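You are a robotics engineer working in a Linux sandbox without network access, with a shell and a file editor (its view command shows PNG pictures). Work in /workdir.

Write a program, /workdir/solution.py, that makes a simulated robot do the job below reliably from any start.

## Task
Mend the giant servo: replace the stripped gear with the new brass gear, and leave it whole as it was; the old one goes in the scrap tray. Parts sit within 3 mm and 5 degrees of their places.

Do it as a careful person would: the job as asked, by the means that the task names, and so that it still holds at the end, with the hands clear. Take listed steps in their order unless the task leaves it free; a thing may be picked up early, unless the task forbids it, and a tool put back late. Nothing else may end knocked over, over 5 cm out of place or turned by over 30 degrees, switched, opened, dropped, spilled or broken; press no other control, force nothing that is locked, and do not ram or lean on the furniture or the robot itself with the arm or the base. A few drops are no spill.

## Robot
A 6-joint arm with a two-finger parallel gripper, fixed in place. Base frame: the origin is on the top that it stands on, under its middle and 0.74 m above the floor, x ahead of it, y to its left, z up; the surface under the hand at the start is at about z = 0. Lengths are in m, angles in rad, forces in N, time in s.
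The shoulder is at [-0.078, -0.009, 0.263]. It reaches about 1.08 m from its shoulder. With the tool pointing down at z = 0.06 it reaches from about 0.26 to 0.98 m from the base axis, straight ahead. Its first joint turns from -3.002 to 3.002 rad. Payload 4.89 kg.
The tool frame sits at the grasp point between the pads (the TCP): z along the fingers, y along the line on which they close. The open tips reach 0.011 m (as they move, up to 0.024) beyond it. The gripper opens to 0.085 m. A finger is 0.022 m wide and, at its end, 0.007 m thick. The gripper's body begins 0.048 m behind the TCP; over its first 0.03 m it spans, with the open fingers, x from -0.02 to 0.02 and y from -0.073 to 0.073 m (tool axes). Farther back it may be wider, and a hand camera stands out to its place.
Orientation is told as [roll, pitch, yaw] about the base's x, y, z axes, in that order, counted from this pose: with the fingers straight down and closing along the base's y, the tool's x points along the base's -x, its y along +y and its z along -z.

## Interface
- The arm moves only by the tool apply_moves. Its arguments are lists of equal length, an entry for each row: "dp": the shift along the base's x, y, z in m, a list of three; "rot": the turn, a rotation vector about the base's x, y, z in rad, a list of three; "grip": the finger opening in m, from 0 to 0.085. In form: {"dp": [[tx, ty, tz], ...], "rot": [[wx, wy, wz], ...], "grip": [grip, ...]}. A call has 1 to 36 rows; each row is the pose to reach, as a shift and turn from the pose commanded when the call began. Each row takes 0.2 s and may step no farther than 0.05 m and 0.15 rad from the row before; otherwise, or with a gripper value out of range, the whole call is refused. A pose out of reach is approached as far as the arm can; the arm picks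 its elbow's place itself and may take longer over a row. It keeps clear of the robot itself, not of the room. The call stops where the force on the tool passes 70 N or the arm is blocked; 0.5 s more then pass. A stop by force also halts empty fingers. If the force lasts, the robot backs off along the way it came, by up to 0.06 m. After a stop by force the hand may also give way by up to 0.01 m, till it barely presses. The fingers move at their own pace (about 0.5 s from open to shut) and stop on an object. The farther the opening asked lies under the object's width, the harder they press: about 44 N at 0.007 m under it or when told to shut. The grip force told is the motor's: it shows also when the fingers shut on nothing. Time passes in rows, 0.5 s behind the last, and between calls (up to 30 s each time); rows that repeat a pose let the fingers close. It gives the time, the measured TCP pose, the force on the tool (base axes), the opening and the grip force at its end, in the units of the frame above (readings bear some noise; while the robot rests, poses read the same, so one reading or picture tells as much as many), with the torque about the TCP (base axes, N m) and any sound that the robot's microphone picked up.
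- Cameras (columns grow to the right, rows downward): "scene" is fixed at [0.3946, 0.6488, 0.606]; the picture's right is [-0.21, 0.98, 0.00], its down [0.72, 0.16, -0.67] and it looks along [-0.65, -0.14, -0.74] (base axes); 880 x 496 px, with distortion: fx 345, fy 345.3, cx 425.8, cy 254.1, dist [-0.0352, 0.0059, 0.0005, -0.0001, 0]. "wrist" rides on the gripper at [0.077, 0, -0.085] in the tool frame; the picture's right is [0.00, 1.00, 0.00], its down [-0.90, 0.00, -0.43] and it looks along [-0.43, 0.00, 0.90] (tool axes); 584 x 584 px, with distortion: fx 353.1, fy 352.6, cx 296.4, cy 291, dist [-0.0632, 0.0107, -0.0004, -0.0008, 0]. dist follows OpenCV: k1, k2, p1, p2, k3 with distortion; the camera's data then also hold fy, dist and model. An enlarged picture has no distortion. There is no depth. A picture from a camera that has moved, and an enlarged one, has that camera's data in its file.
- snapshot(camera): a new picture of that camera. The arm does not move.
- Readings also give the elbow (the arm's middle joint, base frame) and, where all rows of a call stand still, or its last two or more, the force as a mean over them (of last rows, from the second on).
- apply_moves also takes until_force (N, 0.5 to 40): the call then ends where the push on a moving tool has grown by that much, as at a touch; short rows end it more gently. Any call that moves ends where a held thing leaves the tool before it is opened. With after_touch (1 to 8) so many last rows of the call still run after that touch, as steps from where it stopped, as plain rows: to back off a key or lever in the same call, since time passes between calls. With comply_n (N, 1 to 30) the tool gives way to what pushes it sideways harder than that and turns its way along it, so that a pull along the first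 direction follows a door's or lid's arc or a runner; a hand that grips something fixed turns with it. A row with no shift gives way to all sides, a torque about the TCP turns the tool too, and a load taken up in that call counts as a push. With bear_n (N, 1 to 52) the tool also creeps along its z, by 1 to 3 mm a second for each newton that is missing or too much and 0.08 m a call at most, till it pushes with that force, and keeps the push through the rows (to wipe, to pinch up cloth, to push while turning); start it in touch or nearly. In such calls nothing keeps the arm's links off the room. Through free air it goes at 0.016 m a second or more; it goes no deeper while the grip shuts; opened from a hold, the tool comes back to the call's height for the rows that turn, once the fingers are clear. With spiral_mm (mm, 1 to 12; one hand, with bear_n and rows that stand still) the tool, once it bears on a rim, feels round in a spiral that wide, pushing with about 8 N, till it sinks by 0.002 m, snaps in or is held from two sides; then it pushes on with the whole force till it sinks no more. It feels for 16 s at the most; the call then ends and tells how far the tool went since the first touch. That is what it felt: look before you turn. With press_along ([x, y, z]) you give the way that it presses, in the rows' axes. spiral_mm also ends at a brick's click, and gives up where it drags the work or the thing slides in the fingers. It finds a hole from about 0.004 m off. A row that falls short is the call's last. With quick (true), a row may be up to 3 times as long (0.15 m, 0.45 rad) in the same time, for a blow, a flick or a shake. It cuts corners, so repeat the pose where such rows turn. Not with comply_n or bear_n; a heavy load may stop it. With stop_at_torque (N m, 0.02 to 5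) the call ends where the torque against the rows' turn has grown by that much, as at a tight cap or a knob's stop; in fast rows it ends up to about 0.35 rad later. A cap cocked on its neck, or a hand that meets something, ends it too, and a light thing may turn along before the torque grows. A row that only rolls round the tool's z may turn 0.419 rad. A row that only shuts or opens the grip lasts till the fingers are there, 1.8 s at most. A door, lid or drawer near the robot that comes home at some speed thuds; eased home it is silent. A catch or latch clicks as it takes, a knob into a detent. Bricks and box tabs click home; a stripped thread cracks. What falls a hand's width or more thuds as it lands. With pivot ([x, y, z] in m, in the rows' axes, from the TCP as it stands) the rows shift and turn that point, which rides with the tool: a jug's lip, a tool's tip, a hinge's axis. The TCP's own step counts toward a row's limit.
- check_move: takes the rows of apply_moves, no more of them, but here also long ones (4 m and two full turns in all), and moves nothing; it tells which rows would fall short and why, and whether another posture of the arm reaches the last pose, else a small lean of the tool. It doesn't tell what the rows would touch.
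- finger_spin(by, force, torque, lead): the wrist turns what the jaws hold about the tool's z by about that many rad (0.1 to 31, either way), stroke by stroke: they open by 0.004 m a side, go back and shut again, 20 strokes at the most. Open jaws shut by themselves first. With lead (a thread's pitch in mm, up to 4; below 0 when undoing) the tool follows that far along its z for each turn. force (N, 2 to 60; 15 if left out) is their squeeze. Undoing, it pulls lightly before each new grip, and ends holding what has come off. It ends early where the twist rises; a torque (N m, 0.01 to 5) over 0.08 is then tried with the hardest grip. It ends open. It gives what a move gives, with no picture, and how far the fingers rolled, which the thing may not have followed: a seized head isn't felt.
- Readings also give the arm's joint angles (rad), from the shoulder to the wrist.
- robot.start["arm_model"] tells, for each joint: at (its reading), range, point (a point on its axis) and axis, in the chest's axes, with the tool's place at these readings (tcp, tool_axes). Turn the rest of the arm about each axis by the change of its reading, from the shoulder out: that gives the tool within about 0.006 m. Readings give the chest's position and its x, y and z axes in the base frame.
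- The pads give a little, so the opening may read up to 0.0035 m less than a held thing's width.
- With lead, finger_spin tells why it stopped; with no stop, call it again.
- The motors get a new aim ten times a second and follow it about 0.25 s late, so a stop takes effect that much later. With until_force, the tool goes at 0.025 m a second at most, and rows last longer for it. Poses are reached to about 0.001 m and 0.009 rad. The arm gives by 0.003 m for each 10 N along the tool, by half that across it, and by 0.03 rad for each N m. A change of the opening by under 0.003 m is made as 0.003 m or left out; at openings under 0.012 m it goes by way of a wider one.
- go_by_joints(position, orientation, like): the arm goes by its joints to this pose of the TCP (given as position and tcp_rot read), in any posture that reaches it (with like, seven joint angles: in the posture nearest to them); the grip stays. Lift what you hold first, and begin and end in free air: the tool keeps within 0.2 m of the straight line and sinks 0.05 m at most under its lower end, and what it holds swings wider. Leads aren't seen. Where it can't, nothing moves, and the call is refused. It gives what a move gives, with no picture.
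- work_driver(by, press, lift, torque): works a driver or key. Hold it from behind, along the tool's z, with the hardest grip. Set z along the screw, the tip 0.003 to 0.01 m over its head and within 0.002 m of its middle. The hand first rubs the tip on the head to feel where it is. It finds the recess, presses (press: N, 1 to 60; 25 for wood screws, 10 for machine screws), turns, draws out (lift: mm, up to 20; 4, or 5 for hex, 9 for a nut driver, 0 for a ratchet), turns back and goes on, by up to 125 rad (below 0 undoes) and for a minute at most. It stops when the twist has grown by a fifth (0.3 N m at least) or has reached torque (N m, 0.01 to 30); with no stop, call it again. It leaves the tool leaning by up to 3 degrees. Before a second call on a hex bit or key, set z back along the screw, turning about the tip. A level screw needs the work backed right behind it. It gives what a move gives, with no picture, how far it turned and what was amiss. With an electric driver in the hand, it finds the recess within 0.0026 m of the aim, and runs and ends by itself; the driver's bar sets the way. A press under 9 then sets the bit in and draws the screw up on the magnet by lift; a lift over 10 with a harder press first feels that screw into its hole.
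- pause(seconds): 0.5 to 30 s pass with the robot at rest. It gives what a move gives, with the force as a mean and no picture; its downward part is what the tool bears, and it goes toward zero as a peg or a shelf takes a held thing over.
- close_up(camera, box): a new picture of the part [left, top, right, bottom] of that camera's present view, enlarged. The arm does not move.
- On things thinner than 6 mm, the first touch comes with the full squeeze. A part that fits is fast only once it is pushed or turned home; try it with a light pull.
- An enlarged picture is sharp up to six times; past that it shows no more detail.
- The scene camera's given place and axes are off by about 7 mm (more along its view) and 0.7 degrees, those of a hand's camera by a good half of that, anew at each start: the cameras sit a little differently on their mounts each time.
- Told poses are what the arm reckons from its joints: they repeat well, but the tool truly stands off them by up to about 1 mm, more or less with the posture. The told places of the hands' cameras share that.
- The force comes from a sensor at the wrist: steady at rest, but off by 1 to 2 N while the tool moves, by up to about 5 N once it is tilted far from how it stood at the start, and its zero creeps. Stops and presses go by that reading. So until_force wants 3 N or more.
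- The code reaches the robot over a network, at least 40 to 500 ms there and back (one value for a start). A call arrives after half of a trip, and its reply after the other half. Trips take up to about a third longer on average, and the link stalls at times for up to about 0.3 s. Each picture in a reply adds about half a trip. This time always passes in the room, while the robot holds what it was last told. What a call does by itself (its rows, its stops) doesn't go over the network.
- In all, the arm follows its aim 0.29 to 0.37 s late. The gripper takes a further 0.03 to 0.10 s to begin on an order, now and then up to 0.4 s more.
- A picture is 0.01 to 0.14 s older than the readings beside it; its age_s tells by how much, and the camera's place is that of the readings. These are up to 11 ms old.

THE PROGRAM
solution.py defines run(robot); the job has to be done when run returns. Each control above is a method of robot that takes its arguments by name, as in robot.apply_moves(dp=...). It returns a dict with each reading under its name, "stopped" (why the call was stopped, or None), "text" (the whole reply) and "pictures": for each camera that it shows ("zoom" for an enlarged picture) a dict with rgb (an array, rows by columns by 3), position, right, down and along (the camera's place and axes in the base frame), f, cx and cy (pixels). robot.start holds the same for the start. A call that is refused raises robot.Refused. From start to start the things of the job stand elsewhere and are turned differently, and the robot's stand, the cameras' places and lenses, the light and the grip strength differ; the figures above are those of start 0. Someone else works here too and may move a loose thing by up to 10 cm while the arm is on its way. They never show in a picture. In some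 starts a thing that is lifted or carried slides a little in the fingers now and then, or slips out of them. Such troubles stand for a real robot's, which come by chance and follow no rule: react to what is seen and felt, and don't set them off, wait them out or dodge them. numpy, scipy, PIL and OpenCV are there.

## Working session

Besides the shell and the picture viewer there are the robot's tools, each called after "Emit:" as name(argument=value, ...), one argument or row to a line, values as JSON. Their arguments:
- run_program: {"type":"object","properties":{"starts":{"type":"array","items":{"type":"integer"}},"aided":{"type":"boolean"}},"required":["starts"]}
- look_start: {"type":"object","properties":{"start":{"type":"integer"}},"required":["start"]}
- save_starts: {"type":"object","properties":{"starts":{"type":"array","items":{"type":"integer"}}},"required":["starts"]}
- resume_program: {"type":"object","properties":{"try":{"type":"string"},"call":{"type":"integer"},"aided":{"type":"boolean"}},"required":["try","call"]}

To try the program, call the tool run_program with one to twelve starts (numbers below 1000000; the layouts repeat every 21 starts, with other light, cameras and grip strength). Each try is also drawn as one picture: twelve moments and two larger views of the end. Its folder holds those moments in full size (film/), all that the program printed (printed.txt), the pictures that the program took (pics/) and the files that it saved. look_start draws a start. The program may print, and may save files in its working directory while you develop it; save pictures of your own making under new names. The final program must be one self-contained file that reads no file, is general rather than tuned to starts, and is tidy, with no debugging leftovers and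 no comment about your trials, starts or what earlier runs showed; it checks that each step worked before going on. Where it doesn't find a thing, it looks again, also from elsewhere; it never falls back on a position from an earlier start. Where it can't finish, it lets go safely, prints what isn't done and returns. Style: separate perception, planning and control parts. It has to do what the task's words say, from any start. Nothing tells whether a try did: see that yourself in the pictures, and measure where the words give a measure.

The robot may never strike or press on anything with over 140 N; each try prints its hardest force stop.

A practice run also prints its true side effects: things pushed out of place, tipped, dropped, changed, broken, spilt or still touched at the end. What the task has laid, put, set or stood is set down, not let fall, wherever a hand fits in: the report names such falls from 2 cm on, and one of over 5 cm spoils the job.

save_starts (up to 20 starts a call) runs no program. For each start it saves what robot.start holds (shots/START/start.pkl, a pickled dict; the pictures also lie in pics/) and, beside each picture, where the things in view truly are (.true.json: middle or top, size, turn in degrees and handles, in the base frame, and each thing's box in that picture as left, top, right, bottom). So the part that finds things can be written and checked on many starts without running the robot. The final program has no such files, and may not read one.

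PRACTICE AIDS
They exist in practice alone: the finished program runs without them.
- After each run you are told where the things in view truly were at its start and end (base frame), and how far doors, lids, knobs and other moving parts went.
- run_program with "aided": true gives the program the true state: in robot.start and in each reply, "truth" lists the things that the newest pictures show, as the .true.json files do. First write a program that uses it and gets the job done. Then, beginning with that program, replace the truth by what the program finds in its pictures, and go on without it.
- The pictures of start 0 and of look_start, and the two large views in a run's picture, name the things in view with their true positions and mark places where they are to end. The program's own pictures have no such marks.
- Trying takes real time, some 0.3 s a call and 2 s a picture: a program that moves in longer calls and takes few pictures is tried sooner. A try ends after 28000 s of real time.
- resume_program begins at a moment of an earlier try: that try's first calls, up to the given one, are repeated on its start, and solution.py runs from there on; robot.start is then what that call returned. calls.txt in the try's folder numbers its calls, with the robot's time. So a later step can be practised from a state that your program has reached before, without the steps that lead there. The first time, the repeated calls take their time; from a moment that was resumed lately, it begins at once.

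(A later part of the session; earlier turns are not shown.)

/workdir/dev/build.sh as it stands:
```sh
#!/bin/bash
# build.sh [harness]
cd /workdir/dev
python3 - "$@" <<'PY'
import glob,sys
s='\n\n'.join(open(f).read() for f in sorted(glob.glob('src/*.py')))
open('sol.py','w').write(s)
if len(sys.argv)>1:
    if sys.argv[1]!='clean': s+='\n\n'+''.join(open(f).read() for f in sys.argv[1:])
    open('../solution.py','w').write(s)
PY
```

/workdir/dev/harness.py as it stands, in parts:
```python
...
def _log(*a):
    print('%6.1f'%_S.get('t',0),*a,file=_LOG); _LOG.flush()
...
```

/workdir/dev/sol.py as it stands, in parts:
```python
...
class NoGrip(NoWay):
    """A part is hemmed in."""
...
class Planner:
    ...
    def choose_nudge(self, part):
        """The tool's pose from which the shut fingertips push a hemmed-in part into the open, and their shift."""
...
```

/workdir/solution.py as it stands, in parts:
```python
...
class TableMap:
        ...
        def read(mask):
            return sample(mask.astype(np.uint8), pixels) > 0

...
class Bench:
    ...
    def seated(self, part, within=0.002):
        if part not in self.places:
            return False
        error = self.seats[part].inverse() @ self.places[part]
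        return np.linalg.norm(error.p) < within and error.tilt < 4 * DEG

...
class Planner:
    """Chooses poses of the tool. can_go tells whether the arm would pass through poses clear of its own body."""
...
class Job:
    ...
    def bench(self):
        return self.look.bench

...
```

```bash
cd /workdir/dev; cat src/8_*
```

```text
# ======================================================================= Job

OVER_EVERYTHING = 0.38
SURE = 0.42               # the share of a part's edges that has to be met
ATTEMPTS = 10


class Lookout:
    """Takes the hand to where it can see, and keeps the picture of the bench up to date."""

    def __init__(self, robot, arm):
        self.robot, self.arm, self.eye = robot, arm, Eye(robot, arm)
        self.bench = self.planner = None
        self.last_seen, self.fallen = {}, set()

    def fly(self, goal):
        """Goes to a goal high over everything, before anything is known of the table."""
        start = self.arm.aim
        for share in (0.0, 0.1, 0.2, 0.3, 0.5):
            over = Pose((*(start.p + share * (goal.p - start.p))[:2], max(start.p[2], OVER_EVERYTHING)), start.R)
            if self.arm.can_go(over, goal):
                self.arm.move(over, goal, rest=1)
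                return True
        return False

    def servo_hints(self):
        """Rough poses of what may be the servo: from the fixed camera first, then from looking round."""
        def ranked(view):
            found = [find_servo(view, spot) for spot in colour_spots(view, "teal", 0.04, 0.0005, 0.01)[:10]]
            return [pose for met, pose in sorted(found, key=lambda item: -item[0])[:2] if met > 0.3]

        yield from ranked(View(self.robot.start["pictures"]["scene"]))
        start = np.array(self.robot.start["position"]) * (1, 1, 0)
        outward = unit(start)
        posts = (start + OVER_EVERYTHING * UP, 0.42 * outward + 0.46 * UP)
        for post, pitch, angle in product(posts, (0.0, -0.4), np.array([0, -60, -120, 180, 120, 60]) * DEG):
            tool = Pose(post, tool_axes(np.arctan2(outward[1], outward[0]) + angle, pitch))
            if self.arm.kinematics.reaches(tool) and self.fly(tool):
                yield from ranked(self.eye.wide())
                yield from ranked(View(self.robot.snapshot(camera="scene")["pictures"]["scene"]))

    def find_servo(self):
        """Finds the servo, calibrates the hand camera on it and maps the table round it."""
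        self.arm.set_grip(WIDEST)
        for hint in self.servo_hints():
            point = hint.p * (1, 1, 0)
            tools = [self.arm.kinematics.view(point, SURVEY_HEIGHT, tool_axes(hint.yaw + offset))
                     for offset in (0, np.pi, np.pi / 2, -np.pi / 2)]
            if not any(tool and self.fly(tool) for tool in tools):
                continue
            wide = self.eye.wide()
            spots = colour_spots(wide, "teal", 0.04, 0.001, 0.008)
            for spot in sorted(spots, key=lambda spot: np.linalg.norm(spot - point))[:5]:
                met, servo = find_servo(self.eye.close(spot, 0.16), spot)
                if met > 0.6 and self.calibrate(servo, wide):
                    return
        raise Trouble("the servo is not to be seen")

    def calibrate(self, servo, wide):
        kinematics = self.arm.kinematics
        flipped = not kinematics.reaches(Pose(servo((0, 0, 0.1)), tool_axes(servo.yaw)))
        heading = servo.yaw + np.pi * flipped
        self.adopt(servo, heading, wide)
        views, middle = [], servo((0, 0, 0.05))
        for offset, pitch in ((-1.2, 0), (1.2, 0), (0, -0.35), (0, 0.35), (0, 0)):
            tool = kinematics.view(middle, 0.105, tool_axes(heading + offset, pitch))
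            if tool is not None and self.planner.clearance(tool, self.arm.gap) > 0.01 and self.arm.can_go(tool):
                self.travel(tool)
                views.append(self.eye.close(middle, 0.075))
        if len(views) < 2:
            return False
        mount, lean, found, met = calibrate(views, servo, self.eye.mount)
        if met < 0.55:
            return False
        self.eye.mount, self.arm.lean = mount, lean
        wide.pose = wide.tool.leaned(lean) @ mount
        self.adopt(found, heading + wrap(found.yaw - servo.yaw), wide)
        return True

    def adopt(self, servo, heading, wide):
        self.bench = Bench(servo)
        self.planner = Planner(self.arm.kinematics, self.arm.can_go, self.bench, heading)
        self.read_table(wide)

    def travel(self, goal):
        """Goes up, across and, watching the force, down to a goal."""
        up, over = self.planner.route(self.arm.aim, goal, self.arm.gap, self.arm.load)
        self.arm.move(up, over, rest=2)
        if over.p[2] > goal.p[2] and self.arm.move(goal, step=0.005, touch=8, rest=1):
            raise Trouble("something is in the hand's way")

    def read_table(self, view):
        """Updates the map from a wide view; tells whether the tray showed in it."""
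        others = [body for body in self.bench.bodies() if body[0] is not TRAY]
        fit, tray = find_tray(view, self.bench.table, others)
        if fit > 0.75:
            self.bench.tray = tray
        self.bench.map.update(view, self.bench.bodies())
        return fit > 0.75

    def survey(self, point, height=CARRY_HEIGHT, turned=0.0):
        """Looks at the table round a point; returns the view and whether the tray showed in it."""
        self.travel(self.planner.view(point, height, self.arm.gap, self.arm.load, turned))
        view = self.eye.wide()
        return view, self.read_table(view)

    def sight(self, part, guess, radius):
        """Looks closely for a part within a radius of a guess, and notes its place if it is there."""
        view = self.eye.close(part.middle(guess), 1.3 * part.radius + radius)
        met, pose = (find_standing if guess.stands else find_lying)(view, part, guess, radius, self.bench)
        seen = met > (SURE if guess.stands else 0.7 * part.sure)
        if seen:
            self.bench.places[part] = pose
        return seen

    def examine(self, part, floor, radius):
        """Looks from three sides for a part that lies any way up near a pose, and notes its place if it is there."""
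        views, height = [], 0.16 + floor.p[2] - self.bench.table
        try:
            for turned in (-1.3, 0, 1.3):
                self.travel(self.planner.view(floor.p, height, self.arm.gap, turned=turned))
                views.append(self.eye.close(part.middle(floor), 1.3 * part.radius + radius))
        except NoWay:
            return False
        met, pose = find_fallen(views, part, floor, radius, self.bench)
        seen = met > part.sure * (0.85 if self.bench.map.shows_something(part.middle(pose)) else 1.0)
        if seen:
            self.bench.places[part] = part.turned_like(pose.upright(), self.bench.seats[part]) if pose.stands else pose
            self.fallen.discard(part)
        return seen

    def lose(self, part, pose):
        """Notes that a part was last at a pose and may lie any way up now."""
        self.bench.places.pop(part, None)
        self.last_seen[part] = pose
        self.fallen.add(part)

    def search_spots(self, part, view, last):
        """(pose, radius) of the places where a missing part may be, the likeliest first."""
        around, area = np.array([*last.p[:2], self.bench.table]), np.pi * part.radius ** 2
        likely = self.bench.map.things(part.radius)
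        if part.colour:
            likely += colour_spots(view, part.colour, self.bench.table + part.height / 2, 0.1 * area, 2 * area)
        steps = np.arange(-2, 3) * 0.08
        tiles = [around + (x, y, 0) for x in steps for y in steps]
        tiles = [around] + [tile for tile in tiles if self.bench.map.room[self.bench.map.cells(tile)] < 0.05]

        def on_table(spots, least, most, radius):
            spots = sorted((np.linalg.norm((spot - around)[:2]), *spot[:2]) for spot in spots)
            poses = [Pose((x, y, self.bench.table), last.R) for away, x, y in spots if least <= away < most]
            return [(pose, radius) for pose in poses if view.contains(view.project(pose.p), 10)]

        seat, tray, known = self.bench.seats[part], self.bench.tray, []
        if part in self.last_seen:
            known = [(seat, 0.008), (Pose((*self.bench.servo.p[:2], seat.p[2]), seat.R), 0.045)]
            known += [(tray.raised(0.004), 0.05)] if tray else []
            known.sort(key=lambda spot: np.linalg.norm((spot[0].p - around)[:2]) + spot[1])
        near, far = on_table(likely, 0, 0.12, 0.03), on_table(likely, 0.12, 0.3, 0.03)
        return near + known + far + on_table(tiles, 0, 0.3, 0.045)

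    def search(self, part):
        """Looks for a part that is not where it was: first for it upright, unless it fell, then any way up."""
        if part in self.bench.places:
            self.last_seen[part] = self.bench.places.pop(part)
        last = self.last_seen.get(part, self.bench.servo)
        looks = (self.examine,) if part in self.fallen or not last.stands else (self.sight, self.examine)
        for look, turned in product(looks, (0, 1.3, -1.3)):
            view, looked = self.survey(last.p, SURVEY_HEIGHT, turned)[0], []
            for guess, radius in self.search_spots(part, view, last.upright()):
                if all(np.linalg.norm(guess.p - spot) > 0.55 * span or span < radius for spot, span in looked):
                    looked.append((guess.p, radius))
                    if look(part, guess, radius):
                        self.bench.map.update(view, self.bench.bodies())
                        return
        raise Stuck(f"the {part.name} is not to be seen")

    def hover(self, part, grip):
        """The tool's pose over a grip, with the fingertips clear of the part."""
        place = self.bench.places[part]
        top = max(place(part.shape.surface)[:, 2].max() + 0.016, self.bench.table + 0.036)
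        tips = grip(hand_shape(part.hold.width).surface)[:, 2].min()
        return grip.shifted(way_out(grip) * (top - tips))

    def locate(self, part):
        """Measures a part from just over it, with the fingers open; returns the tool's pose and the hold for it."""
        for _ in range(4):
            if part not in self.bench.places:
                self.search(part)
            if not self.bench.seated(part):
                view, _ = self.survey(self.bench.places[part].p, CARRY_HEIGHT + 0.05 * self.bench.on_servo(part))
                if not self.sight(part, self.bench.places[part], 0.02):
                    self.search(part)
                    continue
                self.bench.map.update(view, self.bench.bodies())
            expected = self.bench.places[part]
            grip, hold = self.planner.choose_grip(part)
            self.arm.opening = hold.opening
            self.travel(self.hover(part, grip))
            if not self.sight(part, expected, 0.008):
                self.search(part)
                continue
            place = self.bench.places[part]
            shift = hold.centre(place) - hold.centre(expected)
            turned = 0.0 if part.round else Pose(R=place.R @ expected.R.T).yaw
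            turned = turned if place.stands else wrap(turned, np.pi)
            if np.linalg.norm(shift) < 0.004 and abs(turned) < 5 * DEG:
                return grip.shifted(shift).leaned(turn_z(turned)), hold
        raise Trouble(f"the {part.name} does not stay where it was seen")

    def locate_tray(self):
        around = (self.bench.tray or self.bench.servo).p
        for height, turned in ((CARRY_HEIGHT + 0.02, 0), (0.25, 0), (SURVEY_HEIGHT, 1.3), (SURVEY_HEIGHT, -1.3)):
            if self.survey(around, height, turned)[1]:
                return
        raise Trouble("the scrap tray is not to be seen")

    def measure_load(self):
        """Measures how a part that is held in the usual way sits in the fingers."""
        load = self.arm.load
        if not load.rescued:
            view = self.eye.close(load.part.middle(self.arm.pose @ load.held), 1.3 * load.part.radius + 0.009)
            met, held = find_held(view, load)
            if met > 0.8 * SURE:
                load.held = held


class Job:
    def __init__(self, robot):
        self.arm = Arm(robot)
        self.look = Lookout(robot, self.arm)
        self.steps = [
            ("find the servo", self.look.find_servo),
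            ("take off the horn disc", lambda: self.remove(HORN)),
            ("take off the gear cover", lambda: self.remove(COVER)),
            ("take out the output gear", lambda: self.remove(OUTPUT_GEAR)),
            ("put the stripped gear in the scrap tray", self.scrap),
            ("fit the brass gear", lambda: self.install(NEW_GEAR)),
            ("put back the output gear", lambda: self.install(OUTPUT_GEAR)),
            ("put back the gear cover", lambda: self.install(COVER)),
            ("put back the horn disc", lambda: self.install(HORN)),
            ("see that the stripped gear is still in the tray", self.check_tray)]
        self.untouched = {HORN, OUTPUT_GEAR, OLD_GEAR}

    @property
    def bench(self):
        return self.look.bench

    @property
    def planner(self):
        return self.look.planner

    def note_turn(self, part):
        """Keeps how a part was turned in its seat, so that it or its spare goes back the same way."""
        if part in self.untouched and self.bench.seated(part):
            self.untouched.remove(part)
            seat = Pose(self.bench.seats[part].p, turn_z(self.bench.places[part].yaw))
            self.bench.seats[NEW_GEAR if part is OLD_GEAR else part] = seat

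    def close_on(self, grip, hold):
        """Goes down to a grip and shuts the fingers; tells whether they hold something of the right width."""
        up = way_out(grip)
        self.arm.move(grip.shifted(up * ((self.arm.aim.p - grip.p) @ up)), step=0.004, rest=1)
        early = self.arm.lower(grip, touch=4, beyond=0.0, up=up)
        if early is not None:
            if early > 0.002:
                return False
            self.arm.move(self.arm.aim.raised(0.0007), rest=1)
        self.arm.set_grip(hold.width - 0.012)
        return abs(self.arm.gap - hold.width) < 0.0025

    def nudge(self, part):
        """Pushes a hemmed-in part into the open with the shut fingertips."""
        tool, shift = self.planner.choose_nudge(part)
        self.arm.opening = 0.0
        self.look.travel(tool.raised(0.04))
        if self.arm.lower(tool, touch=4, beyond=0.0) is None:
            self.arm.move(tool.shifted(shift), step=0.004, touch=6)
        self.look.lose(part, self.bench.places[part].shifted((self.arm.aim.p - tool.p) * (1, 1, 0)))
        self.rise()
        self.arm.set_grip(part.hold.opening)

    def pick(self, part):
        try:
            grip, hold = self.look.locate(part)
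        except NoGrip:
            self.nudge(part)
            raise
        self.note_turn(part)
        if not self.close_on(grip, hold):
            self.planner.failed_grips.append(grip)
            self.arm.set_grip(hold.opening)
            self.arm.move(self.look.hover(part, self.arm.aim), step=0.005, touch=30)
            if not self.bench.places[part].stands:
                self.look.lose(part, self.bench.places[part])
            raise Trouble(f"the fingers did not get hold of the {part.name}")
        on_servo = self.bench.on_servo(part)
        held = self.arm.pose.inverse() @ self.bench.places.pop(part)
        self.arm.load = Load(part, hold, held.shifted((0, -hold.centre(held)[1], 0)))
        start = self.arm.aim
        if (self.arm.move(start.raised(0.008), step=0.002, touch=40)
                or on_servo and self.arm.move(start.raised(part.engages + 0.005), step=0.005, touch=20)):
            self.let_go()
            raise Trouble(f"the {part.name} does not come free")

    def fetch(self, part, usable):
        """Gets a part into the fingers, setting it down and taking it anew until it sits in them usably."""
        for _ in range(6):
            if not self.arm.load:
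                self.pick(part)
            if usable(self.arm.load):
                return
            self.set_aside()
        raise Trouble(f"the {part.name} cannot be stood upright")

    def let_go(self):
        load = self.arm.load
        self.bench.places[load.part] = self.arm.pose @ load.held
        self.arm.release(load.hold.opening)

    def confirm(self, part, place, plainly=True):
        """Backs the open hand away from a part just let go at a place, and sees how it came to rest."""
        self.arm.move(self.look.hover(part, self.arm.aim), step=0.01, rest=2)
        if not (plainly and self.look.sight(part, place.upright(), 0.008)):
            self.look.lose(part, place)
            self.look.search(part)

    def set_down(self, tool):
        self.arm.move(Pose((*tool.p[:2], self.arm.aim.p[2]), tool.R), step=0.004, rest=1)
        height = self.arm.lower(tool, touch=3, beyond=0.005)
        if height is None or height > 0.005:
            raise Trouble(f"the {self.arm.load.part.name} did not touch down where it should")
        self.let_go()

    def set_aside(self):
        """Lays the held part on a free spot of the table, as nearly upright as it can."""
        load = self.arm.load
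        ahead = turn_z(self.planner.heading) @ (load.part.radius + 0.02, 0, 0)
        for _ in range(4):
            spot, tool = self.planner.choose_spot(load)
            self.look.survey(spot + ahead)
            if self.planner.fits(load, spot, tool):
                break
        else:
            raise Trouble(f"no spot stays free for the {load.part.name}")
        self.look.travel(tool.raised(0.035))
        if not load.rescued:
            self.look.measure_load()
            tool = self.planner.laying(load, spot, tool_axes(tool_yaw(tool), self.planner.level_pitch(load)))
        self.set_down(tool)
        self.confirm(load.part, self.bench.places[load.part], plainly=not load.rescued)

    def remove(self, part):
        if not self.arm.load:
            if part not in self.bench.places:
                self.look.search(part)
            if not self.bench.on_servo(part):
                return
            self.pick(part)
        self.set_aside()

    def scrap(self):
        try:
            self.fetch(OLD_GEAR, lambda load: not load.rescued)
        except NoWay:
            if self.bench.in_tray(OLD_GEAR):
                return
            raise
        for _ in range(4):
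            before = self.bench.tray
            self.look.locate_tray()
            if before and np.linalg.norm(before.p - self.bench.tray.p) < 0.01:
                break
        self.look.measure_load()
        tool = self.planner.into_tray(self.arm.load)
        self.look.travel(tool.raised(0.03))
        self.set_down(tool)
        if not self.seen_in_tray():
            raise Trouble("the stripped gear is not in the tray")

    def seen_in_tray(self):
        self.look.locate_tray()
        floor = self.bench.tray.raised(0.004)
        seen = self.look.sight(OLD_GEAR, floor, 0.045) or self.look.examine(OLD_GEAR, floor, 0.045)
        return seen and self.bench.in_tray(OLD_GEAR)

    def check_tray(self):
        if self.arm.load or not self.seen_in_tray():
            self.scrap()

    def install(self, part):
        self.arm.sounds = ""
        if not self.arm.load and part not in self.bench.places:
            self.look.search(part)
        if not self.bench.in_place(part):
            self.fetch(part, self.planner.into_seat)
            self.insert(part)
            self.let_go()
            self.confirm(part, self.bench.seats[part])
        if part.push and "snap" not in self.arm.sounds and self.bench.seated(part, 0.004):
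            self.press_home(part)
        if not self.bench.in_place(part):
            raise Trouble(f"the {part.name} does not sit in its place")

    def seat_pose(self):
        tool = self.planner.into_seat(self.arm.load)
        if tool is None:
            raise Trouble(f"the {self.arm.load.part.name} sits askew in the fingers")
        return tool

    def height_over_seat(self):
        load = self.arm.load
        return (self.arm.pose @ load.held).p[2] - self.bench.seats[load.part].p[2]

    def insert(self, part):
        """Slides the held part down into its seat, feels for the way in if it stops short, and snaps it home."""
        over = part.engages + 0.004
        self.look.travel(self.seat_pose().raised(over + 0.004))
        self.look.measure_load()
        tool = self.seat_pose()
        self.arm.move(tool.raised(over), step=0.002, rest=2)
        free, self.arm.sounds = self.arm.force, ""
        self.arm.lower(tool, touch=4)
        if self.height_over_seat() > 0.002:
            self.look.measure_load()
        if self.height_over_seat() > 0.002:
            self.arm.feel_for_hole()
            self.arm.ease_off(free)
            self.arm.lower(self.arm.aim.raised(-self.height_over_seat()), touch=4)
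        self.arm.ease_off(free)
        if self.height_over_seat() > (0.0028 if part.push else 0.002):
            raise Trouble(f"the {part.name} did not go into its place")
        if part.push:
            self.arm.press(part.push, free)

    def press_home(self, part):
        """Presses with the shut fingertips on a part that lies in its seat but was not heard to snap in."""
        top = self.bench.seats[part]((0, 0, part.height))
        tool = Pose(top + UP * tip_reach(0.0), tool_axes(self.planner.heading))
        self.look.travel(tool.raised(0.025))
        self.arm.set_grip(0.0)
        free = self.arm.force
        self.arm.lower(tool, touch=4)
        self.arm.press(part.push + 8, free)
        self.arm.move(tool.raised(0.025), step=0.01)
        self.arm.set_grip(part.hold.opening)
        self.confirm(part, self.bench.seats[part])

    def back_off(self, trouble):
        """Takes the hand up after a trouble, and notes where a dropped part went."""
        try:
            if isinstance(trouble, Dropped):
                self.look.lose(trouble.part, trouble.pose)
                self.arm.set_grip(max(trouble.part.hold.opening, self.arm.gap + 0.008))
                self.arm.wait(1.5)
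            if self.planner:
                self.rise()
        except Dropped as dropped:
            self.back_off(dropped)

    def rise(self):
        """Takes the hand straight up to the carrying height, or as far as the arm reaches."""
        with suppress(Astray):
            guard = None if self.arm.load else 30
            if self.arm.move(self.planner.carrying(self.arm.aim), step=0.005, touch=guard, rest=2):
                raise Stuck("the hand is caught")

    def persist(self, step):
        for attempt in range(1, ATTEMPTS + 1):
            try:
                return step()
            except Trouble as trouble:
                self.back_off(trouble)
                if attempt == ATTEMPTS or isinstance(trouble, Stuck):
                    raise
                print(f"Trying again, since {trouble}.")

    def withdraw(self):
        """Sets down whatever is still held and takes the hand up."""
        if self.arm.load:
            try:
                self.set_aside()
            except Trouble:
                if self.arm.load:
                    self.arm.move(self.arm.aim.raised(self.bench.table - self.arm.aim.p[2]), step=0.004, touch=3)
                    self.let_go()
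        if self.bench:
            self.rise()
            self.arm.move(self.planner.view(self.bench.servo.p, 0.22, self.arm.gap))

    def run(self):
        left = list(self.steps)
        try:
            while left:
                self.persist(left[0][1])
                left.pop(0)
        except (Trouble, self.arm.robot.Refused) as trouble:
            print(f"Stopped, since {trouble}. Not done: {'; '.join(name for name, _ in left)}.")
        try:
            self.withdraw()
        except (Trouble, self.arm.robot.Refused) as trouble:
            print(f"The hand is not clear, since {trouble}.")
        if not left:
            print("The servo is mended and the stripped gear is in the scrap tray.")


def run(robot):
    Job(robot).run()
```

```bash
cd /workdir/dev; cat harness.py; echo ------; cat drops.py; echo -----; cat lg.sh sm.sh sm2.sh
```

```text
import sys, pickle as _pk, time as _time, traceback as _tb
np.set_printoptions(precision=2, suppress=True, linewidth=200)
_LOG=open('log.txt','w'); _T={}; _N=[0]; _S={}
_TN={'horn disc':'horn disc','gear cover':'gear cover','output gear':'output gear','stripped gear':'stripped gear','brass gear':'new brass gear'}
def _log(*a):
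    print('%6.1f'%_S.get('t',0),*a,file=_LOG); _LOG.flush()
class _Rob:
    def __init__(s,r): s._r=r; s.start=r.start; s.Refused=r.Refused; s._upd(r.start)
    def _upd(s,r):
        if 'time_s' in r: _S['t']=r['time_s']
        for t in r.get('truth',[]):
            if 'centre' not in t: continue
            o=_T.get(t['name']); job=_S.get('job'); held=job and job.arm.load and _TN[job.arm.load.part.name]
            if o and t['name'] not in (held,'rover wheel','rover motor') and np.linalg.norm(np.array(o['centre'])-t['centre'])>0.004: _log('TRUTHMOVED',t['name'],o['centre'],o['yaw'],'->',t['centre'],t['yaw'],t['tilt'])
            _T[t['name']]=t
    def __getattr__(s,n):
        f=getattr(s._r,n)
        def g(**k):
            r=f(**k); s._upd(r)
            if n=='apply_moves':
                extra=[l for l in r['text'].split('\n') if l.startswith(('heard','stopped')) or 'spiral_mm' in k and not ':' in l[:22]]
                _log('   mv',len(k['dp']),np.array(k['dp'][-1])*1e3,{a:b for a,b in k.items() if a not in('dp','rot','grip')},'p',r['position'],'F',r['force'],'gap',r['finger_gap'],[e[:70] for e in extra])
                if 'short' in r['text'] or np.linalg.norm(_S['job'].arm._aim.p+k['dp'][-1]-r['position'])>0.012 and not r['stopped']: _log('SHORT',r['text'].replace('\n',' ; ')[:900])
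            if n=='check_move' and 'short' in r['text']: _log('CHECK',r['text'][:150])
            if n in('snapshot','close_up'):
                _N[0]+=1; _S['pic']=r
            return r
        return g
def _true(part):
    t=_T.get(_TN[part.name])
    if t: return np.array(t['centre']),t
    return None,None
def _err(part,pose):
    c,t=_true(part); job=_S['job']
    if c is None: return ''
    if 'off' not in _S: return ''
    e=job.bench.servo.R.T@(part.middle(pose)-c-_S['off'])*1e3
    return 'err %s yaw %.1f tilt %.1f/%s'%(e,wrap(pose.yaw/DEG-t['yaw'],part.period/DEG),pose.tilt/DEG,t['tilt'])
def _save(tag,view,items,**extra):
    im=np.ascontiguousarray(view.rgb[:,:,::-1].astype(np.uint8))
    job=_S['job']
    if _S.get('pkl'): _pk.dump(dict(jpg=cv2.imencode('.png',im)[1],f=view.f,centre=view.centre,pose=(view.pose.p,view.pose.R),tool=(view.tool.p,view.tool.R),gap=job.arm.gap,truth=dict(_T),servo=(job.bench.servo.p,job.bench.servo.R) if job.bench else None,**extra),open('%03d_%s.pkl'%(_N[0],tag),'wb'))
    for shape,pose in items:
        for p in outline(view,shape,pose)[1]: cv2.circle(im,tuple(np.rint(p*16).astype(int)),12,(255,0,255),-1,cv2.LINE_AA,4)
    cv2.imwrite('%03d_%s.jpg'%(_N[0],tag),im)
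def _wrap(name,after):
    f=globals()[name]
    def g(*a,**k):
        t0=_time.process_time(); r=f(*a,**k); after(r,_time.process_time()-t0,*a,**k); return r
    globals()[name]=g
def _a(r,dt,view,part,guess,radius,bench):
    if sys._getframe(2).f_code.co_name=='find_fallen': return
    _log('rest',_N[0],part.name,'met %.2f'%r[0],'r',radius,'shift',(r[1].p-guess.p)*1e3,_err(part,r[1]),'%.1fs'%dt); _save('rest',view,[(part.shape,r[1])],part=part.name,guess=(guess.p,guess.R),radius=radius)
_wrap('find_standing',_a)
_wrap('find_lying',_a)
def _a(r,dt,views,part,floor,radius,covers):
    _log('fallen',_N[0],part.name,'met %.2f'%r[0],'at',_S['job'].bench.servo.inverse()(floor.p)*1e3,'r',radius,_err(part,r[1]),'%.1fs'%dt)
    for i,v in enumerate(views): _save('fal%d'%i,v,[(part.fallen,r[1])],part=part.name,guess=(floor.p,floor.R),radius=radius,bodies=[(p.name,q.p,q.R) for p,q in _S['job'].bench.places.items()])
_wrap('find_fallen',_a)
def _a(r,dt,view,load):
    part,held=load.part,load.held
    d=held.inverse()@r[1]
    _log('held',_N[0],part.name,'met %.2f'%r[0],'shift',(r[1].p-held.p)*1e3,'turn %.1f tilt %.1f'%(wrap(d.yaw,part.period)/DEG,d.tilt/DEG),_err(part,view.tool@r[1]),'%.1fs'%dt); _save('held',view,[(part.shape,view.tool@r[1])],part=part.name,held=(held.p,held.R))
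_wrap('find_held',_a)
def _a(r,dt,views,servo,mount):
    for i,v in enumerate(views): _save('cal%d'%i,v,[(WHOLE_SERVO,r[2])],guess=(servo.p,servo.R),mount=(mount.p,mount.R))
    if 'gear cover' in _T: _S['off']=r[2]((0,0,0.063))-_T['gear cover']['centre']
    _log('cal',len(views),'met %.2f'%r[3],'mount',(mount.inverse()@r[0]).p*1e3,'lean',turn_vector(r[1])/DEG,'servo',r[2].p*1e3,'%.1f'%(r[2].yaw/DEG),'off',_S.get('off',np.zeros(3))*1e3)
_wrap('calibrate',_a)
_wrap('find_servo',lambda r,dt,view,spot:_log('servo met %.2f'%r[0],r[1].p*1e3,'%.0f'%(r[1].yaw/DEG)))
_wrap('find_tray',lambda r,dt,*a:_log('tray fit %.2f'%r[0],r[1] and (r[1].p-_T.get('scrap tray',{}).get('centre',0))*1e3,'%.1fs'%dt))
_mu=TableMap.update
def _u(self,view,known):
    _mu(self,view,known)
    o=sample(view.rgb,view.project(self.points))[:,:,::-1].astype(np.uint8).copy()
    if self.depth is not None:
        o[self.depth>0]=o[self.depth>0]*0.6+(0,0,100); o[self.explained]=o[self.explained]*0.6+(100,0,0)
    cv2.imwrite('%03d_map.jpg'%_N[0],o); _save('wide',view,[])
TableMap.update=_u
def _trace(cls,name,show=None):
    f=getattr(cls,name)
    def g(self,*a,**k):
        t0=_time.process_time()
        if not show: _log('>',name,*[x.name for x in a if isinstance(x,Part)])
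        r=f(self,*a,**k)
        if show: _log('=',name,show(self,r),'%.1fs'%(_time.process_time()-t0))
        return r
    setattr(cls,name,g)
for _n in ('pick','set_aside','scrap','insert','press_home','nudge','confirm','check_tray'): _trace(Job,_n)
for _n in ('locate','search','locate_tray'): _trace(Lookout,_n)
_trace(Planner,'choose_grip',lambda s,r:(round(wrap(tool_yaw(r[0])-s.heading)/DEG),round(-np.arcsin(r[0].R[2,0])/DEG*-1),r[1].width))
_trace(Planner,'choose_spot',lambda s,r:(s.bench.servo.inverse()(r[0])*1e3,round(wrap(tool_yaw(r[1])-s.heading)/DEG),'pitch',round(np.arcsin(r[1].R[2,0])/DEG),'tilt',round((r[1]@_S['job'].arm.load.held).tilt/DEG)))
_trace(Planner,'choose_nudge',lambda s,r:(s.bench.servo.inverse()(r[0].p)*1e3,s.bench.servo.R.T@r[1]*1e3,round(Pose(R=r[0].R@DOWN).tilt/DEG)))
_trace(Planner,'into_tray',lambda s,r:(s.bench.tray.inverse()(r.p)*1e3,round(wrap(tool_yaw(r)-s.heading)/DEG),round(Pose(R=r.R@DOWN).tilt/DEG)))
_trace(Planner,'route',lambda s,r:'%.0f %.0f'%((r[0].p[2]-s.bench.table)*1e3,(r[1].p[2]-s.bench.table)*1e3))
_trace(Job,'height_over_seat',lambda s,r:'%.1f lat %s'%(r*1e3,s.bench.servo.R.T@((s.arm.pose@s.arm.load.held).p-s.bench.seats[s.arm.load.part].p)*1e3))
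_bo=Job.back_off
def _b(self,t):
    _log('TROUBLE',t,[(_T[n]['centre'],_T[n]['tilt']) for p,n in _TN.items() if p in str(t) and n in _T],self.arm.told.p*1e3); _bo(self,t)
Job.back_off=_b
def run(robot):
    rob=_Rob(robot); job=Job(rob); _S['job']=job; _S['pkl']=True
    try: job.run()
    except Exception: _tb.print_exc(file=_LOG); _LOG.flush(); print(_tb.format_exc()[-900:])
    print('t',_S['t'],'pics',_N[0],'cpu %.0f'%_time.process_time())
------

# ---- injected drops (practice only)
_RNG=np.random.default_rng(); _HAZ=float(1/70); _MAXDROPS=5; _DATASET=False
_S['drops']=0
_ga=_Rob.__getattr__
def _ga2(s,n):
    g=_ga(s,n)
    if n!='apply_moves': return g
    def h(**k):
        job=_S['job']; arm=job.arm
        if arm.load and _S['drops']<_MAXDROPS and k.get('until_force',8) in (8,) and len(k['dp'])>1 and 'bear_n' not in k:
            part=arm.load.part; width=arm.load.hold.width; fast='until_force' not in k
            for i in range(len(k['dp'])):
                if _RNG.random()<_HAZ*(3 if fast else 1):
                    _S['drops']+=1
                    m=min(len(k['dp']),i+3); k2=dict(k)
                    k2['dp']=k['dp'][:m]; k2['rot']=k['rot'][:m]; k2['grip']=k['grip'][:i]+[min(0.085,width+0.012)]*(m-i)
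                    r=g(**k2)
                    r=g(dp=[[0,0,0]],rot=[[0,0,0]],grip=[k['grip'][0]])
                    r=dict(r); r['stopped']='the held thing left the tool'
                    _log('INJECT',part.name,'row',i,'of',len(k['dp']),'fast' if fast else 'slow',job.bench.servo.inverse()(r['position'])*1e3)
                    return r
        return g(**k)
    return h
_Rob.__getattr__=_ga2
-----
#!/bin/bash
grep -v -e '   mv' -e route -e 'servo met' -e 'tray fit' -e '> ' "$1/log.txt" | sed 's/  */ /g' | cut -c1-170
#!/bin/bash
for d in /workdir/runs/$1_start*; do echo == $(basename $d) $(tail -1 $d/printed.txt); /workdir/dev/lg.sh $d | grep -e TROUBLE -e TRUTHMOVED -e Error | grep -v 'gear motor'; /workdir/dev/lg.sh $d | grep height_over | uniq -f1 | awk '{printf "%s | ", substr($0,index($0,"seat")+5)}' | sed 's/0.0s//g'; echo; done
#!/bin/bash
for d in /workdir/runs/$1_start*; do echo == $(basename $d) $(tail -2 $d/printed.txt | cut -c1-60); /workdir/dev/lg.sh $d | grep -e INJECT -e LANDED -e TROUBLE -e Error | grep -v 'slipped out'; done
```

```bash
cd /workdir/dev; cp -r src src_v4; cat > fnudge.py <<'EOF'

# ---- forced nudges (practice only)
_cg=Planner.choose_grip; _done=set()
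def _cg2(self,part):
    if not self.bench.seated(part) and part not in _done:
        _done.add(part)
        try: self.choose_nudge(part)
        except NoWay:
            _log('INJECT no nudge for',part.name); return _cg(self,part)
        _log('INJECT nogrip',part.name)
        raise NoGrip('forced')
    return _cg(self,part)
Planner.choose_grip=_cg2
EOF
./build.sh harness.py fnudge.py; python3 -c "import ast;ast.parse(open('../solution.py').read())"
```

```text
(no output)
```

Emit:
run_program(
  starts=[1,3,7,12],
  aided=true,
)

```text
start 1: the program ran to its end; ended at 569 s after 339 calls; force stops 0; side effects: none; picture: runs/029_start1/film.png
truly, at the start (base frame, m): new brass gear middle [0.505, -0.003, 0.006], turned 10.0 degrees; gear cover middle [0.52, -0.057, 0.063], turned 0.0 degrees; horn disc middle [0.543, -0.057, 0.081], turned 0.0 degrees; scrap tray top [0.651, 0.003, 0.004], turned -83.0 degrees; servo leaflet middle [0.51, 0.215, 0.133], turned -3.0 degrees
truly, at the end (base frame, m): gear cover middle [0.52, -0.057, 0.063], turned 0.0 degrees; horn disc middle [0.543, -0.057, 0.081], turned 2.0 degrees; stripped gear middle [0.651, 0.003, 0.01], turned 0.0 degrees; scrap tray top [0.651, 0.003, 0.004], turned -83.0 degrees; scrap tray middle [0.651, 0.003, 0.011], turned -83.0 degrees; servo leaflet middle [0.51, 0.215, 0.133], turned -3.0 degrees; rover aerial middle [0.827, -0.005, 0.044], turned 0.0 degrees; aerial block middle [0.827, -0.005, 0.007], turned 0.0 degrees; rover receiver middle [0.833, -0.077, 0.008], turned -10.0 degrees; rover wheel middle [0.905, -0.06, 0.032], turned -157.0 degrees
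Trying again, since forced.
Trying again, since forced.
Trying again, since forced.
Trying again, since forced.
The servo is mended and the stripped gear is in the scrap tray.
t 568.8 pics 73 cpu 69

start 3: the program ran to its end; ended at 616 s after 332 calls; force stops 0; side effects: none; picture: runs/029_start3/film.png
truly, at the start (base frame, m): new brass gear middle [0.702, -0.487, -0.054], turned 63.0 degrees; gear cover middle [0.693, -0.57, 0.003], turned -90.0 degrees; horn disc middle [0.693, -0.593, 0.021], turned -90.0 degrees; scrap tray top [0.654, -0.735, -0.056], turned -122.0 degrees
truly, at the end (base frame, m): gear cover middle [0.693, -0.57, 0.003], turned -90.0 degrees; horn disc middle [0.693, -0.593, 0.021], turned -90.0 degrees; stripped gear middle [0.644, -0.727, -0.05], turned -89.0 degrees; scrap tray top [0.654, -0.735, -0.056], turned -122.0 degrees; scrap tray middle [0.654, -0.735, -0.049], turned -122.0 degrees; servo leaflet middle [1.001, -0.541, 0.073], turned -85.0 degrees; rover aerial middle [0.745, -0.877, -0.016], turned -90.0 degrees; aerial block middle [0.745, -0.877, -0.053], turned -90.0 degrees; rover receiver middle [0.673, -0.883, -0.052], turned -100.0 degrees; rover wheel middle [0.69, -0.955, -0.028], turned 113.0 degrees
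Trying again, since forced.
Trying again, since forced.
Trying again, since forced.
Trying again, since forced.
The servo is mended and the stripped gear is in the scrap tray.
t 615.6 pics 73 cpu 66

start 7: the program ran to its end; ended at 491 s after 332 calls; force stops 0; side effects: none; picture: runs/029_start7/film.png
truly, at the start (base frame, m): new brass gear middle [0.576, -0.561, -0.054], turned 93.0 degrees; gear cover middle [0.693, -0.57, 0.003], turned -90.0 degrees; horn disc middle [0.693, -0.593, 0.021], turned -90.0 degrees; scrap tray top [0.624, -0.771, -0.056], turned -178.0 degrees
truly, at the end (base frame, m): gear cover middle [0.693, -0.57, 0.003], turned -90.0 degrees; horn disc middle [0.693, -0.593, 0.021], turned -91.0 degrees; stripped gear middle [0.609, -0.757, -0.05], turned -89.0 degrees; scrap tray top [0.624, -0.771, -0.056], turned -178.0 degrees; scrap tray middle [0.624, -0.771, -0.049], turned -178.0 degrees; servo leaflet middle [0.954, -0.465, 0.073], turned -78.0 degrees; rover aerial middle [0.745, -0.877, -0.016], turned -90.0 degrees; aerial block middle [0.745, -0.877, -0.053], turned -90.0 degrees; rover receiver middle [0.673, -0.883, -0.052], turned -100.0 degrees; rover wheel middle [0.69, -0.955, -0.028], turned 113.0 degrees
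Trying again, since forced.
Trying again, since forced.
Trying again, since forced.
Trying again, since forced.
The servo is mended and the stripped gear is in the scrap tray.
t 491.1 pics 73 cpu 65

start 12: the program ran to its end; ended at 513 s after 334 calls; force stops 0; side effects: none; picture: runs/029_start12/film.png
truly, at the start (base frame, m): new brass gear middle [0.558, -0.696, -0.054], turned 59.0 degrees; gear cover middle [0.693, -0.57, 0.003], turned -90.0 degrees; horn disc middle [0.693, -0.593, 0.021], turned -90.0 degrees; scrap tray top [0.753, -0.691, -0.056], turned -19.0 degrees
truly, at the end (base frame, m): gear cover middle [0.693, -0.57, 0.003], turned -90.0 degrees; horn disc middle [0.693, -0.593, 0.021], turned -91.0 degrees; stripped gear middle [0.743, -0.674, -0.05], turned -88.0 degrees; scrap tray top [0.753, -0.691, -0.056], turned -19.0 degrees; scrap tray middle [0.753, -0.691, -0.049], turned -19.0 degrees; servo leaflet middle [0.999, -0.561, 0.073], turned -81.0 degrees; rover aerial middle [0.745, -0.877, -0.016], turned -90.0 degrees; aerial block middle [0.745, -0.877, -0.053], turned -90.0 degrees; rover receiver middle [0.673, -0.883, -0.052], turned -100.0 degrees; rover wheel middle [0.69, -0.955, -0.028], turned 113.0 degrees
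Trying again, since forced.
Trying again, since forced.
Trying again, since forced.
Trying again, since forced.
The servo is mended and the stripped gear is in the scrap tray.
t 512.9 pics 73 cpu 65
```

```bash
cd /workdir; for s in 1 3 7 12; do echo == $s; dev/lg.sh runs/029_start$s | grep -e nudge -e INJECT -e TRUTHMOVED -e fallen -e TROUBLE | grep -v 'met 0\.[012]'; done
```

```text
== 1
 175.1 = choose_nudge (array([10.86, 53.74, 25.46]), array([-60. , -0.03, 0. ]), 0) 2.2s
 175.1 INJECT nogrip brass gear
 175.1 = choose_nudge (array([10.86, 53.74, 25.46]), array([-60. , -0.03, 0. ]), 0) 2.1s
 209.1 TROUBLE forced [] [471.1 -2.6 135.1]
 230.2 fallen 33 brass gear met 0.49 at [-74.66 56.68 0. ] r 0.03 err [-0.39 0.07 -0.06] yaw -0.2 tilt 0.2/0 8.0s
 278.2 = choose_nudge (array([-93.39, -10.05, 25.46]), array([-30. , -0.01, 0. ]), 0) 0.2s
 278.2 INJECT nogrip output gear
 278.2 = choose_nudge (array([-93.39, -10.05, 25.46]), array([-30. , -0.01, 0. ]), 0) 0.2s
 306.9 TROUBLE forced [] [396.2 -66.9 135.9]
 327.8 fallen 44 output gear met 0.52 at [-147.08 -7.68 0. ] r 0.03 err [ 0.37 -0.09 0.03] yaw 0.4 tilt 0.1/0 10.1s
 376.5 = choose_nudge (array([ -63.95, -124.52, 25.71]), array([-28.98, 7.75, 0. ]), 0) 0.3s
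 376.5 INJECT nogrip gear cover
 376.5 = choose_nudge (array([ -63.95, -124.52, 25.71]), array([-28.98, 7.75, 0. ]), 0) 0.3s
 405.3 TROUBLE forced [] [ 427.1 -173.7 135.7]
 426.5 fallen 55 gear cover met 0.88 at [-145.43 -102.99 0. ] r 0.03 err [ 0.77 -0.19 -0.51] yaw -0.4 tilt 0.3/0 9.9s
 476.8 = choose_nudge (array([-127.9 , 31.54, 25.4 ]), array([ 7.75, 28.98, 0. ]), 0) 0.2s
 476.8 INJECT nogrip horn disc
 476.8 = choose_nudge (array([-127.9 , 31.54, 25.4 ]), array([ 7.75, 28.98, 0. ]), 0) 0.2s
 501.8 TROUBLE forced [] [399.9 4. 135.5]
 519.5 fallen 66 horn disc met 0.96 at [-114.86 89.32 0.01] r 0.03 err [-0.13 0.34 -0.99] yaw -0.2 tilt 0.2/0 6.5s
== 3
 196.6 = choose_nudge (array([-78.51, -18.41, 26.67]), array([-15.42, 57.98, -0. ]), 10) 1.2s
 196.6 INJECT nogrip brass gear
 196.6 = choose_nudge (array([-78.51, -18.41, 26.67]), array([-15.42, 57.98, -0. ]), 10) 1.2s
 228.1 TROUBLE forced [] [ 732.1 -475.8 75.3]
 248.8 fallen 33 brass gear met 0.48 at [-95.34 59.07 0. ] r 0.03 err [0.35 0.4 0.1 ] yaw 0.1 tilt 0.2/0 7.7s
 298.4 = choose_nudge (array([-96.11, -92.44, 25.23]), array([-14.95, 26.01, -0. ]), 0) 0.2s
 298.4 INJECT nogrip output gear
 298.4 = choose_nudge (array([-96.11, -92.44, 25.23]), array([-14.95, 26.01, -0. ]), 0) 0.2s
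 326.9 TROUBLE forced [] [ 626.5 -458.7 75.1]
 347.4 fallen 44 output gear met 0.54 at [-121.55 -45.08 0. ] r 0.03 err [0.67 0.28 0.14] yaw 0.5 tilt 0.2/0 10.1s
 401.0 = choose_nudge (array([ -84.93, -193.14, 26.24]), array([-14.95, 26.01, -0. ]), 0) 0.3s
 401.0 INJECT nogrip gear cover
 401.0 = choose_nudge (array([ -84.93, -193.14, 26.24]), array([-14.95, 26.01, -0. ]), 0) 0.3s
 429.0 TROUBLE forced [] [ 526.3 -469.9 74.7]
 450.1 fallen 55 gear cover met 0.91 at [-114.3 -137.98 0. ] r 0.03 err [ 0.21 -0.04 0.45] yaw 0.2 tilt 0.3/0 9.9s
 505.5 = choose_nudge (array([ 9.43, -102.45, 25.14]), array([-28.99, -7.71, 0. ]), 0) 0.2s
 505.5 INJECT nogrip horn disc
 505.5 = choose_nudge (array([ 9.43, -102.45, 25.14]), array([-28.99, -7.71, 0. ]), 0) 0.2s
 536.6 TROUBLE forced [] [ 583.4 -550.3 75.3]
 560.4 fallen 66 horn disc met 0.95 at [ -45.1 -114.55 0. ] r 0.03 err [-0.12 0.37 -0.18] yaw 0.3 tilt 0.0/0 6.8s
== 7
 154.3 = choose_nudge (array([ -2.21, -92.84, 25.28]), array([ -7.85, -28.95, -0. ]), 0) 0.2s
 154.3 INJECT nogrip brass gear
 154.3 = choose_nudge (array([ -2.21, -92.84, 25.28]), array([ -7.85, -28.95, -0. ]), 0) 0.2s
 177.5 TROUBLE forced [] [ 570.9 -560. 75.1]
 194.1 fallen 33 brass gear met 0.56 at [ -17.59 -143.72 -0. ] r 0.03 err [0.1 0.47 1.23] yaw 0.3 tilt 0.2/0 8.2s
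 235.6 = choose_nudge (array([ 86.03, -92.82, 25.84]), array([-29. , -7.68, -0. ]), 0) 0.2s
 235.6 INJECT nogrip output gear
 235.6 = choose_nudge (array([ 86.03, -92.82, 25.84]), array([-29. , -7.68, -0. ]), 0) 0.3s
 258.2 TROUBLE forced [] [ 592.7 -627.3 74.8]
 273.6 fallen 44 output gear met 0.54 at [ 99.05 -64.64 -0. ] r 0.03 err [0.15 0.22 0.18] yaw 0.2 tilt 0.3/0 10.0s
 317.6 = choose_nudge (array([-150.12, -62.43, 26.1 ]), array([ 0.09, 30. , 0. ]), 0) 0.3s
 317.6 INJECT nogrip gear cover
 317.6 = choose_nudge (array([-150.12, -62.43, 26.1 ]), array([ 0.09, 30. , 0. ]), 0) 0.3s
 340.2 TROUBLE forced [] [ 659.3 -420.8 74.9]
 356.2 fallen 55 gear cover met 0.89 at [-148.84 -1.59 0. ] r 0.03 err [0.1 0.24 0.46] yaw 0.1 tilt 0.1/0 9.8s
 401.8 = choose_nudge (array([ -51.17, -106.86, 25.35]), array([-28.95, 7.85, 0. ]), 0) 0.2s
 401.8 INJECT nogrip horn disc
 401.8 = choose_nudge (array([ -51.17, -106.86, 25.35]), array([-28.95, 7.85, 0. ]), 0) 0.2s
 427.4 TROUBLE forced [] [ 593.3 -490.5 75.5]
 445.9 fallen 66 horn disc met 0.95 at [-106.89 -89.86 -0. ] r 0.03 err [ 0.61 -0.07 -0.22] yaw 0.1 tilt 0.2/0 6.6s
== 12
 159.1 = choose_nudge (array([ 132.77, -110.51, 25.45]), array([ -7.77, -28.98, 0. ]), 0) 0.2s
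 159.1 INJECT nogrip brass gear
 159.1 = choose_nudge (array([ 132.77, -110.51, 25.45]), array([ -7.77, -28.98, 0. ]), 0) 0.2s
 182.9 TROUBLE forced [] [ 553. -695.3 74.1]
 200.0 fallen 33 brass gear met 0.46 at [ 117.61 -161.68 -0. ] r 0.03 err [0.2 0.35 0.53] yaw -0.1 tilt 0.4/0 8.2s
 243.1 = choose_nudge (array([ 43.82, -73.44, 25.84]), array([ 7.76, -28.98, 0. ]), 0) 0.2s
 243.1 INJECT nogrip output gear
 243.1 = choose_nudge (array([ 43.82, -73.44, 25.84]), array([ 7.76, -28.98, 0. ]), 0) 0.2s
 266.1 TROUBLE forced [] [ 590.2 -622.2 74.3]
 282.4 fallen 44 output gear met 0.53 at [ 56.28 -123.23 0. ] r 0.03 err [-0.23 -0.36 0.01] yaw -0.1 tilt 0.4/0 10.2s
 328.6 = choose_nudge (array([ -59.29, -128.76, 25.94]), array([-25.98, 15.01, 0. ]), 0) 0.3s
 328.6 INJECT nogrip gear cover
 328.6 = choose_nudge (array([ -59.29, -128.76, 25.94]), array([-25.98, 15.01, 0. ]), 0) 0.3s
 354.3 TROUBLE forced [] [ 579. -485.1 74.5]
 373.0 fallen 55 gear cover met 0.89 at [-134.27 -87.67 0. ] r 0.03 err [-0.14 0.03 0.25] yaw -0.4 tilt 0.1/0 10.0s
 420.3 = choose_nudge (array([ 8.84, -101.83, 25.31]), array([-28.98, -7.76, 0. ]), 0) 0.2s
 420.3 INJECT nogrip horn disc
 420.3 = choose_nudge (array([ 8.84, -101.83, 25.31]), array([-28.98, -7.76, 0. ]), 0) 0.2s
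 446.9 TROUBLE forced [] [ 583. -549.8 74.2]
 467.4 fallen 66 horn disc met 0.96 at [ -46.36 -115.39 0. ] r 0.03 err [ 0.18 -0.39 -0.06] yaw 0.2 tilt 0.1/0 6.8s
```

```bash
cd /workdir/dev; ./build.sh clean; cd ..; awk 'length>120{print FILENAME": "FNR": "length}' solution.py; python3 -m pyflakes solution.py 2>&1 | head; python3 -m pycodestyle --max-line-length=120 solution.py 2>&1 | head; python3 - <<'EOF'
import ast,re,collections
s=open('/workdir/solution.py').read(); t=ast.parse(s)
names=set()
for n in ast.walk(t):
    if isinstance(n,(ast.FunctionDef,ast.ClassDef)): names.add(n.name)
    if isinstance(n,ast.Attribute) and isinstance(n.ctx,ast.Store): names.add(n.attr)
    if isinstance(n,ast.Name) and isinstance(n.ctx,ast.Store): names.add(n.id)
    if isinstance(n,ast.arg): names.add(n.arg)
    if isinstance(n,ast.alias): names.add(n.asname or n.name)
for k in sorted(names):
    c=len(re.findall(r'\b'+k+r'\b',s))
    if c<2: print(k,c)
print(len(s.splitlines()), len(s))
EOF
grep -n -e 'open(' -e truth -e pickle -e imwrite solution.py; grep -n '#' solution.py
```

```text
python3.13: No module named pyflakes
python3.13: No module named pycodestyle
__call__ 1
__matmul__ 1
1993 96255
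24:# ======================================================================= Geometry
96:# ======================================================================= Models
349:    width: float         # the opening at which they hold it
350:    height: float        # of the middle of their contact, along the part's axis
351:    across: int = 1      # the part's axis along which they close, unless it is round
365:    plain: Shape         # without the small teeth, for a first rough match
367:    fallen: Shape        # with the edges that show when it lies on its side or back
370:    period: float        # the smallest turn after which it fits as before
371:    seat: Pose           # its place in the servo
372:    engages: float       # how far it comes up before it is free of the servo
373:    hold: Hold           # for when it stands upright
374:    tips: float          # the height that the fingertips then go down to
375:    rescues: tuple       # the holds for when it has fallen over
376:    rests: tuple         # the tilts in degrees at which it stays when let go, or settles upright
377:    sure: float          # the share of its edges that has to be met when it has fallen
378:    push: float = 0.0    # the force that snaps it home, if it needs one
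415:IDLER = (-0.011, 0, 0.059)      # the middle of the gear that stays in the case
435:# ======================================================================= Perception
949:# ======================================================================= Planning
952:CARRY_HEIGHT = 0.135      # of the TCP over the table; a held part then clears the servo
954:PITCHES = (-38 * DEG, 53 * DEG)      # beyond these the camera or the wrist would come near the table
955:BITES = np.array([(0, 4), (4, 3), (-4, 3), (7, 3), (-7, 3), (8.5, 2), (-8.5, 2)]) * MM      # across and into the pads
1314:# ======================================================================= Control
1330:    GIVE = 0.0006      # the most that the arm gives, in m for each N
1487:# ======================================================================= Job
1490:SURE = 0.42               # the share of a part's edges that has to be met
```

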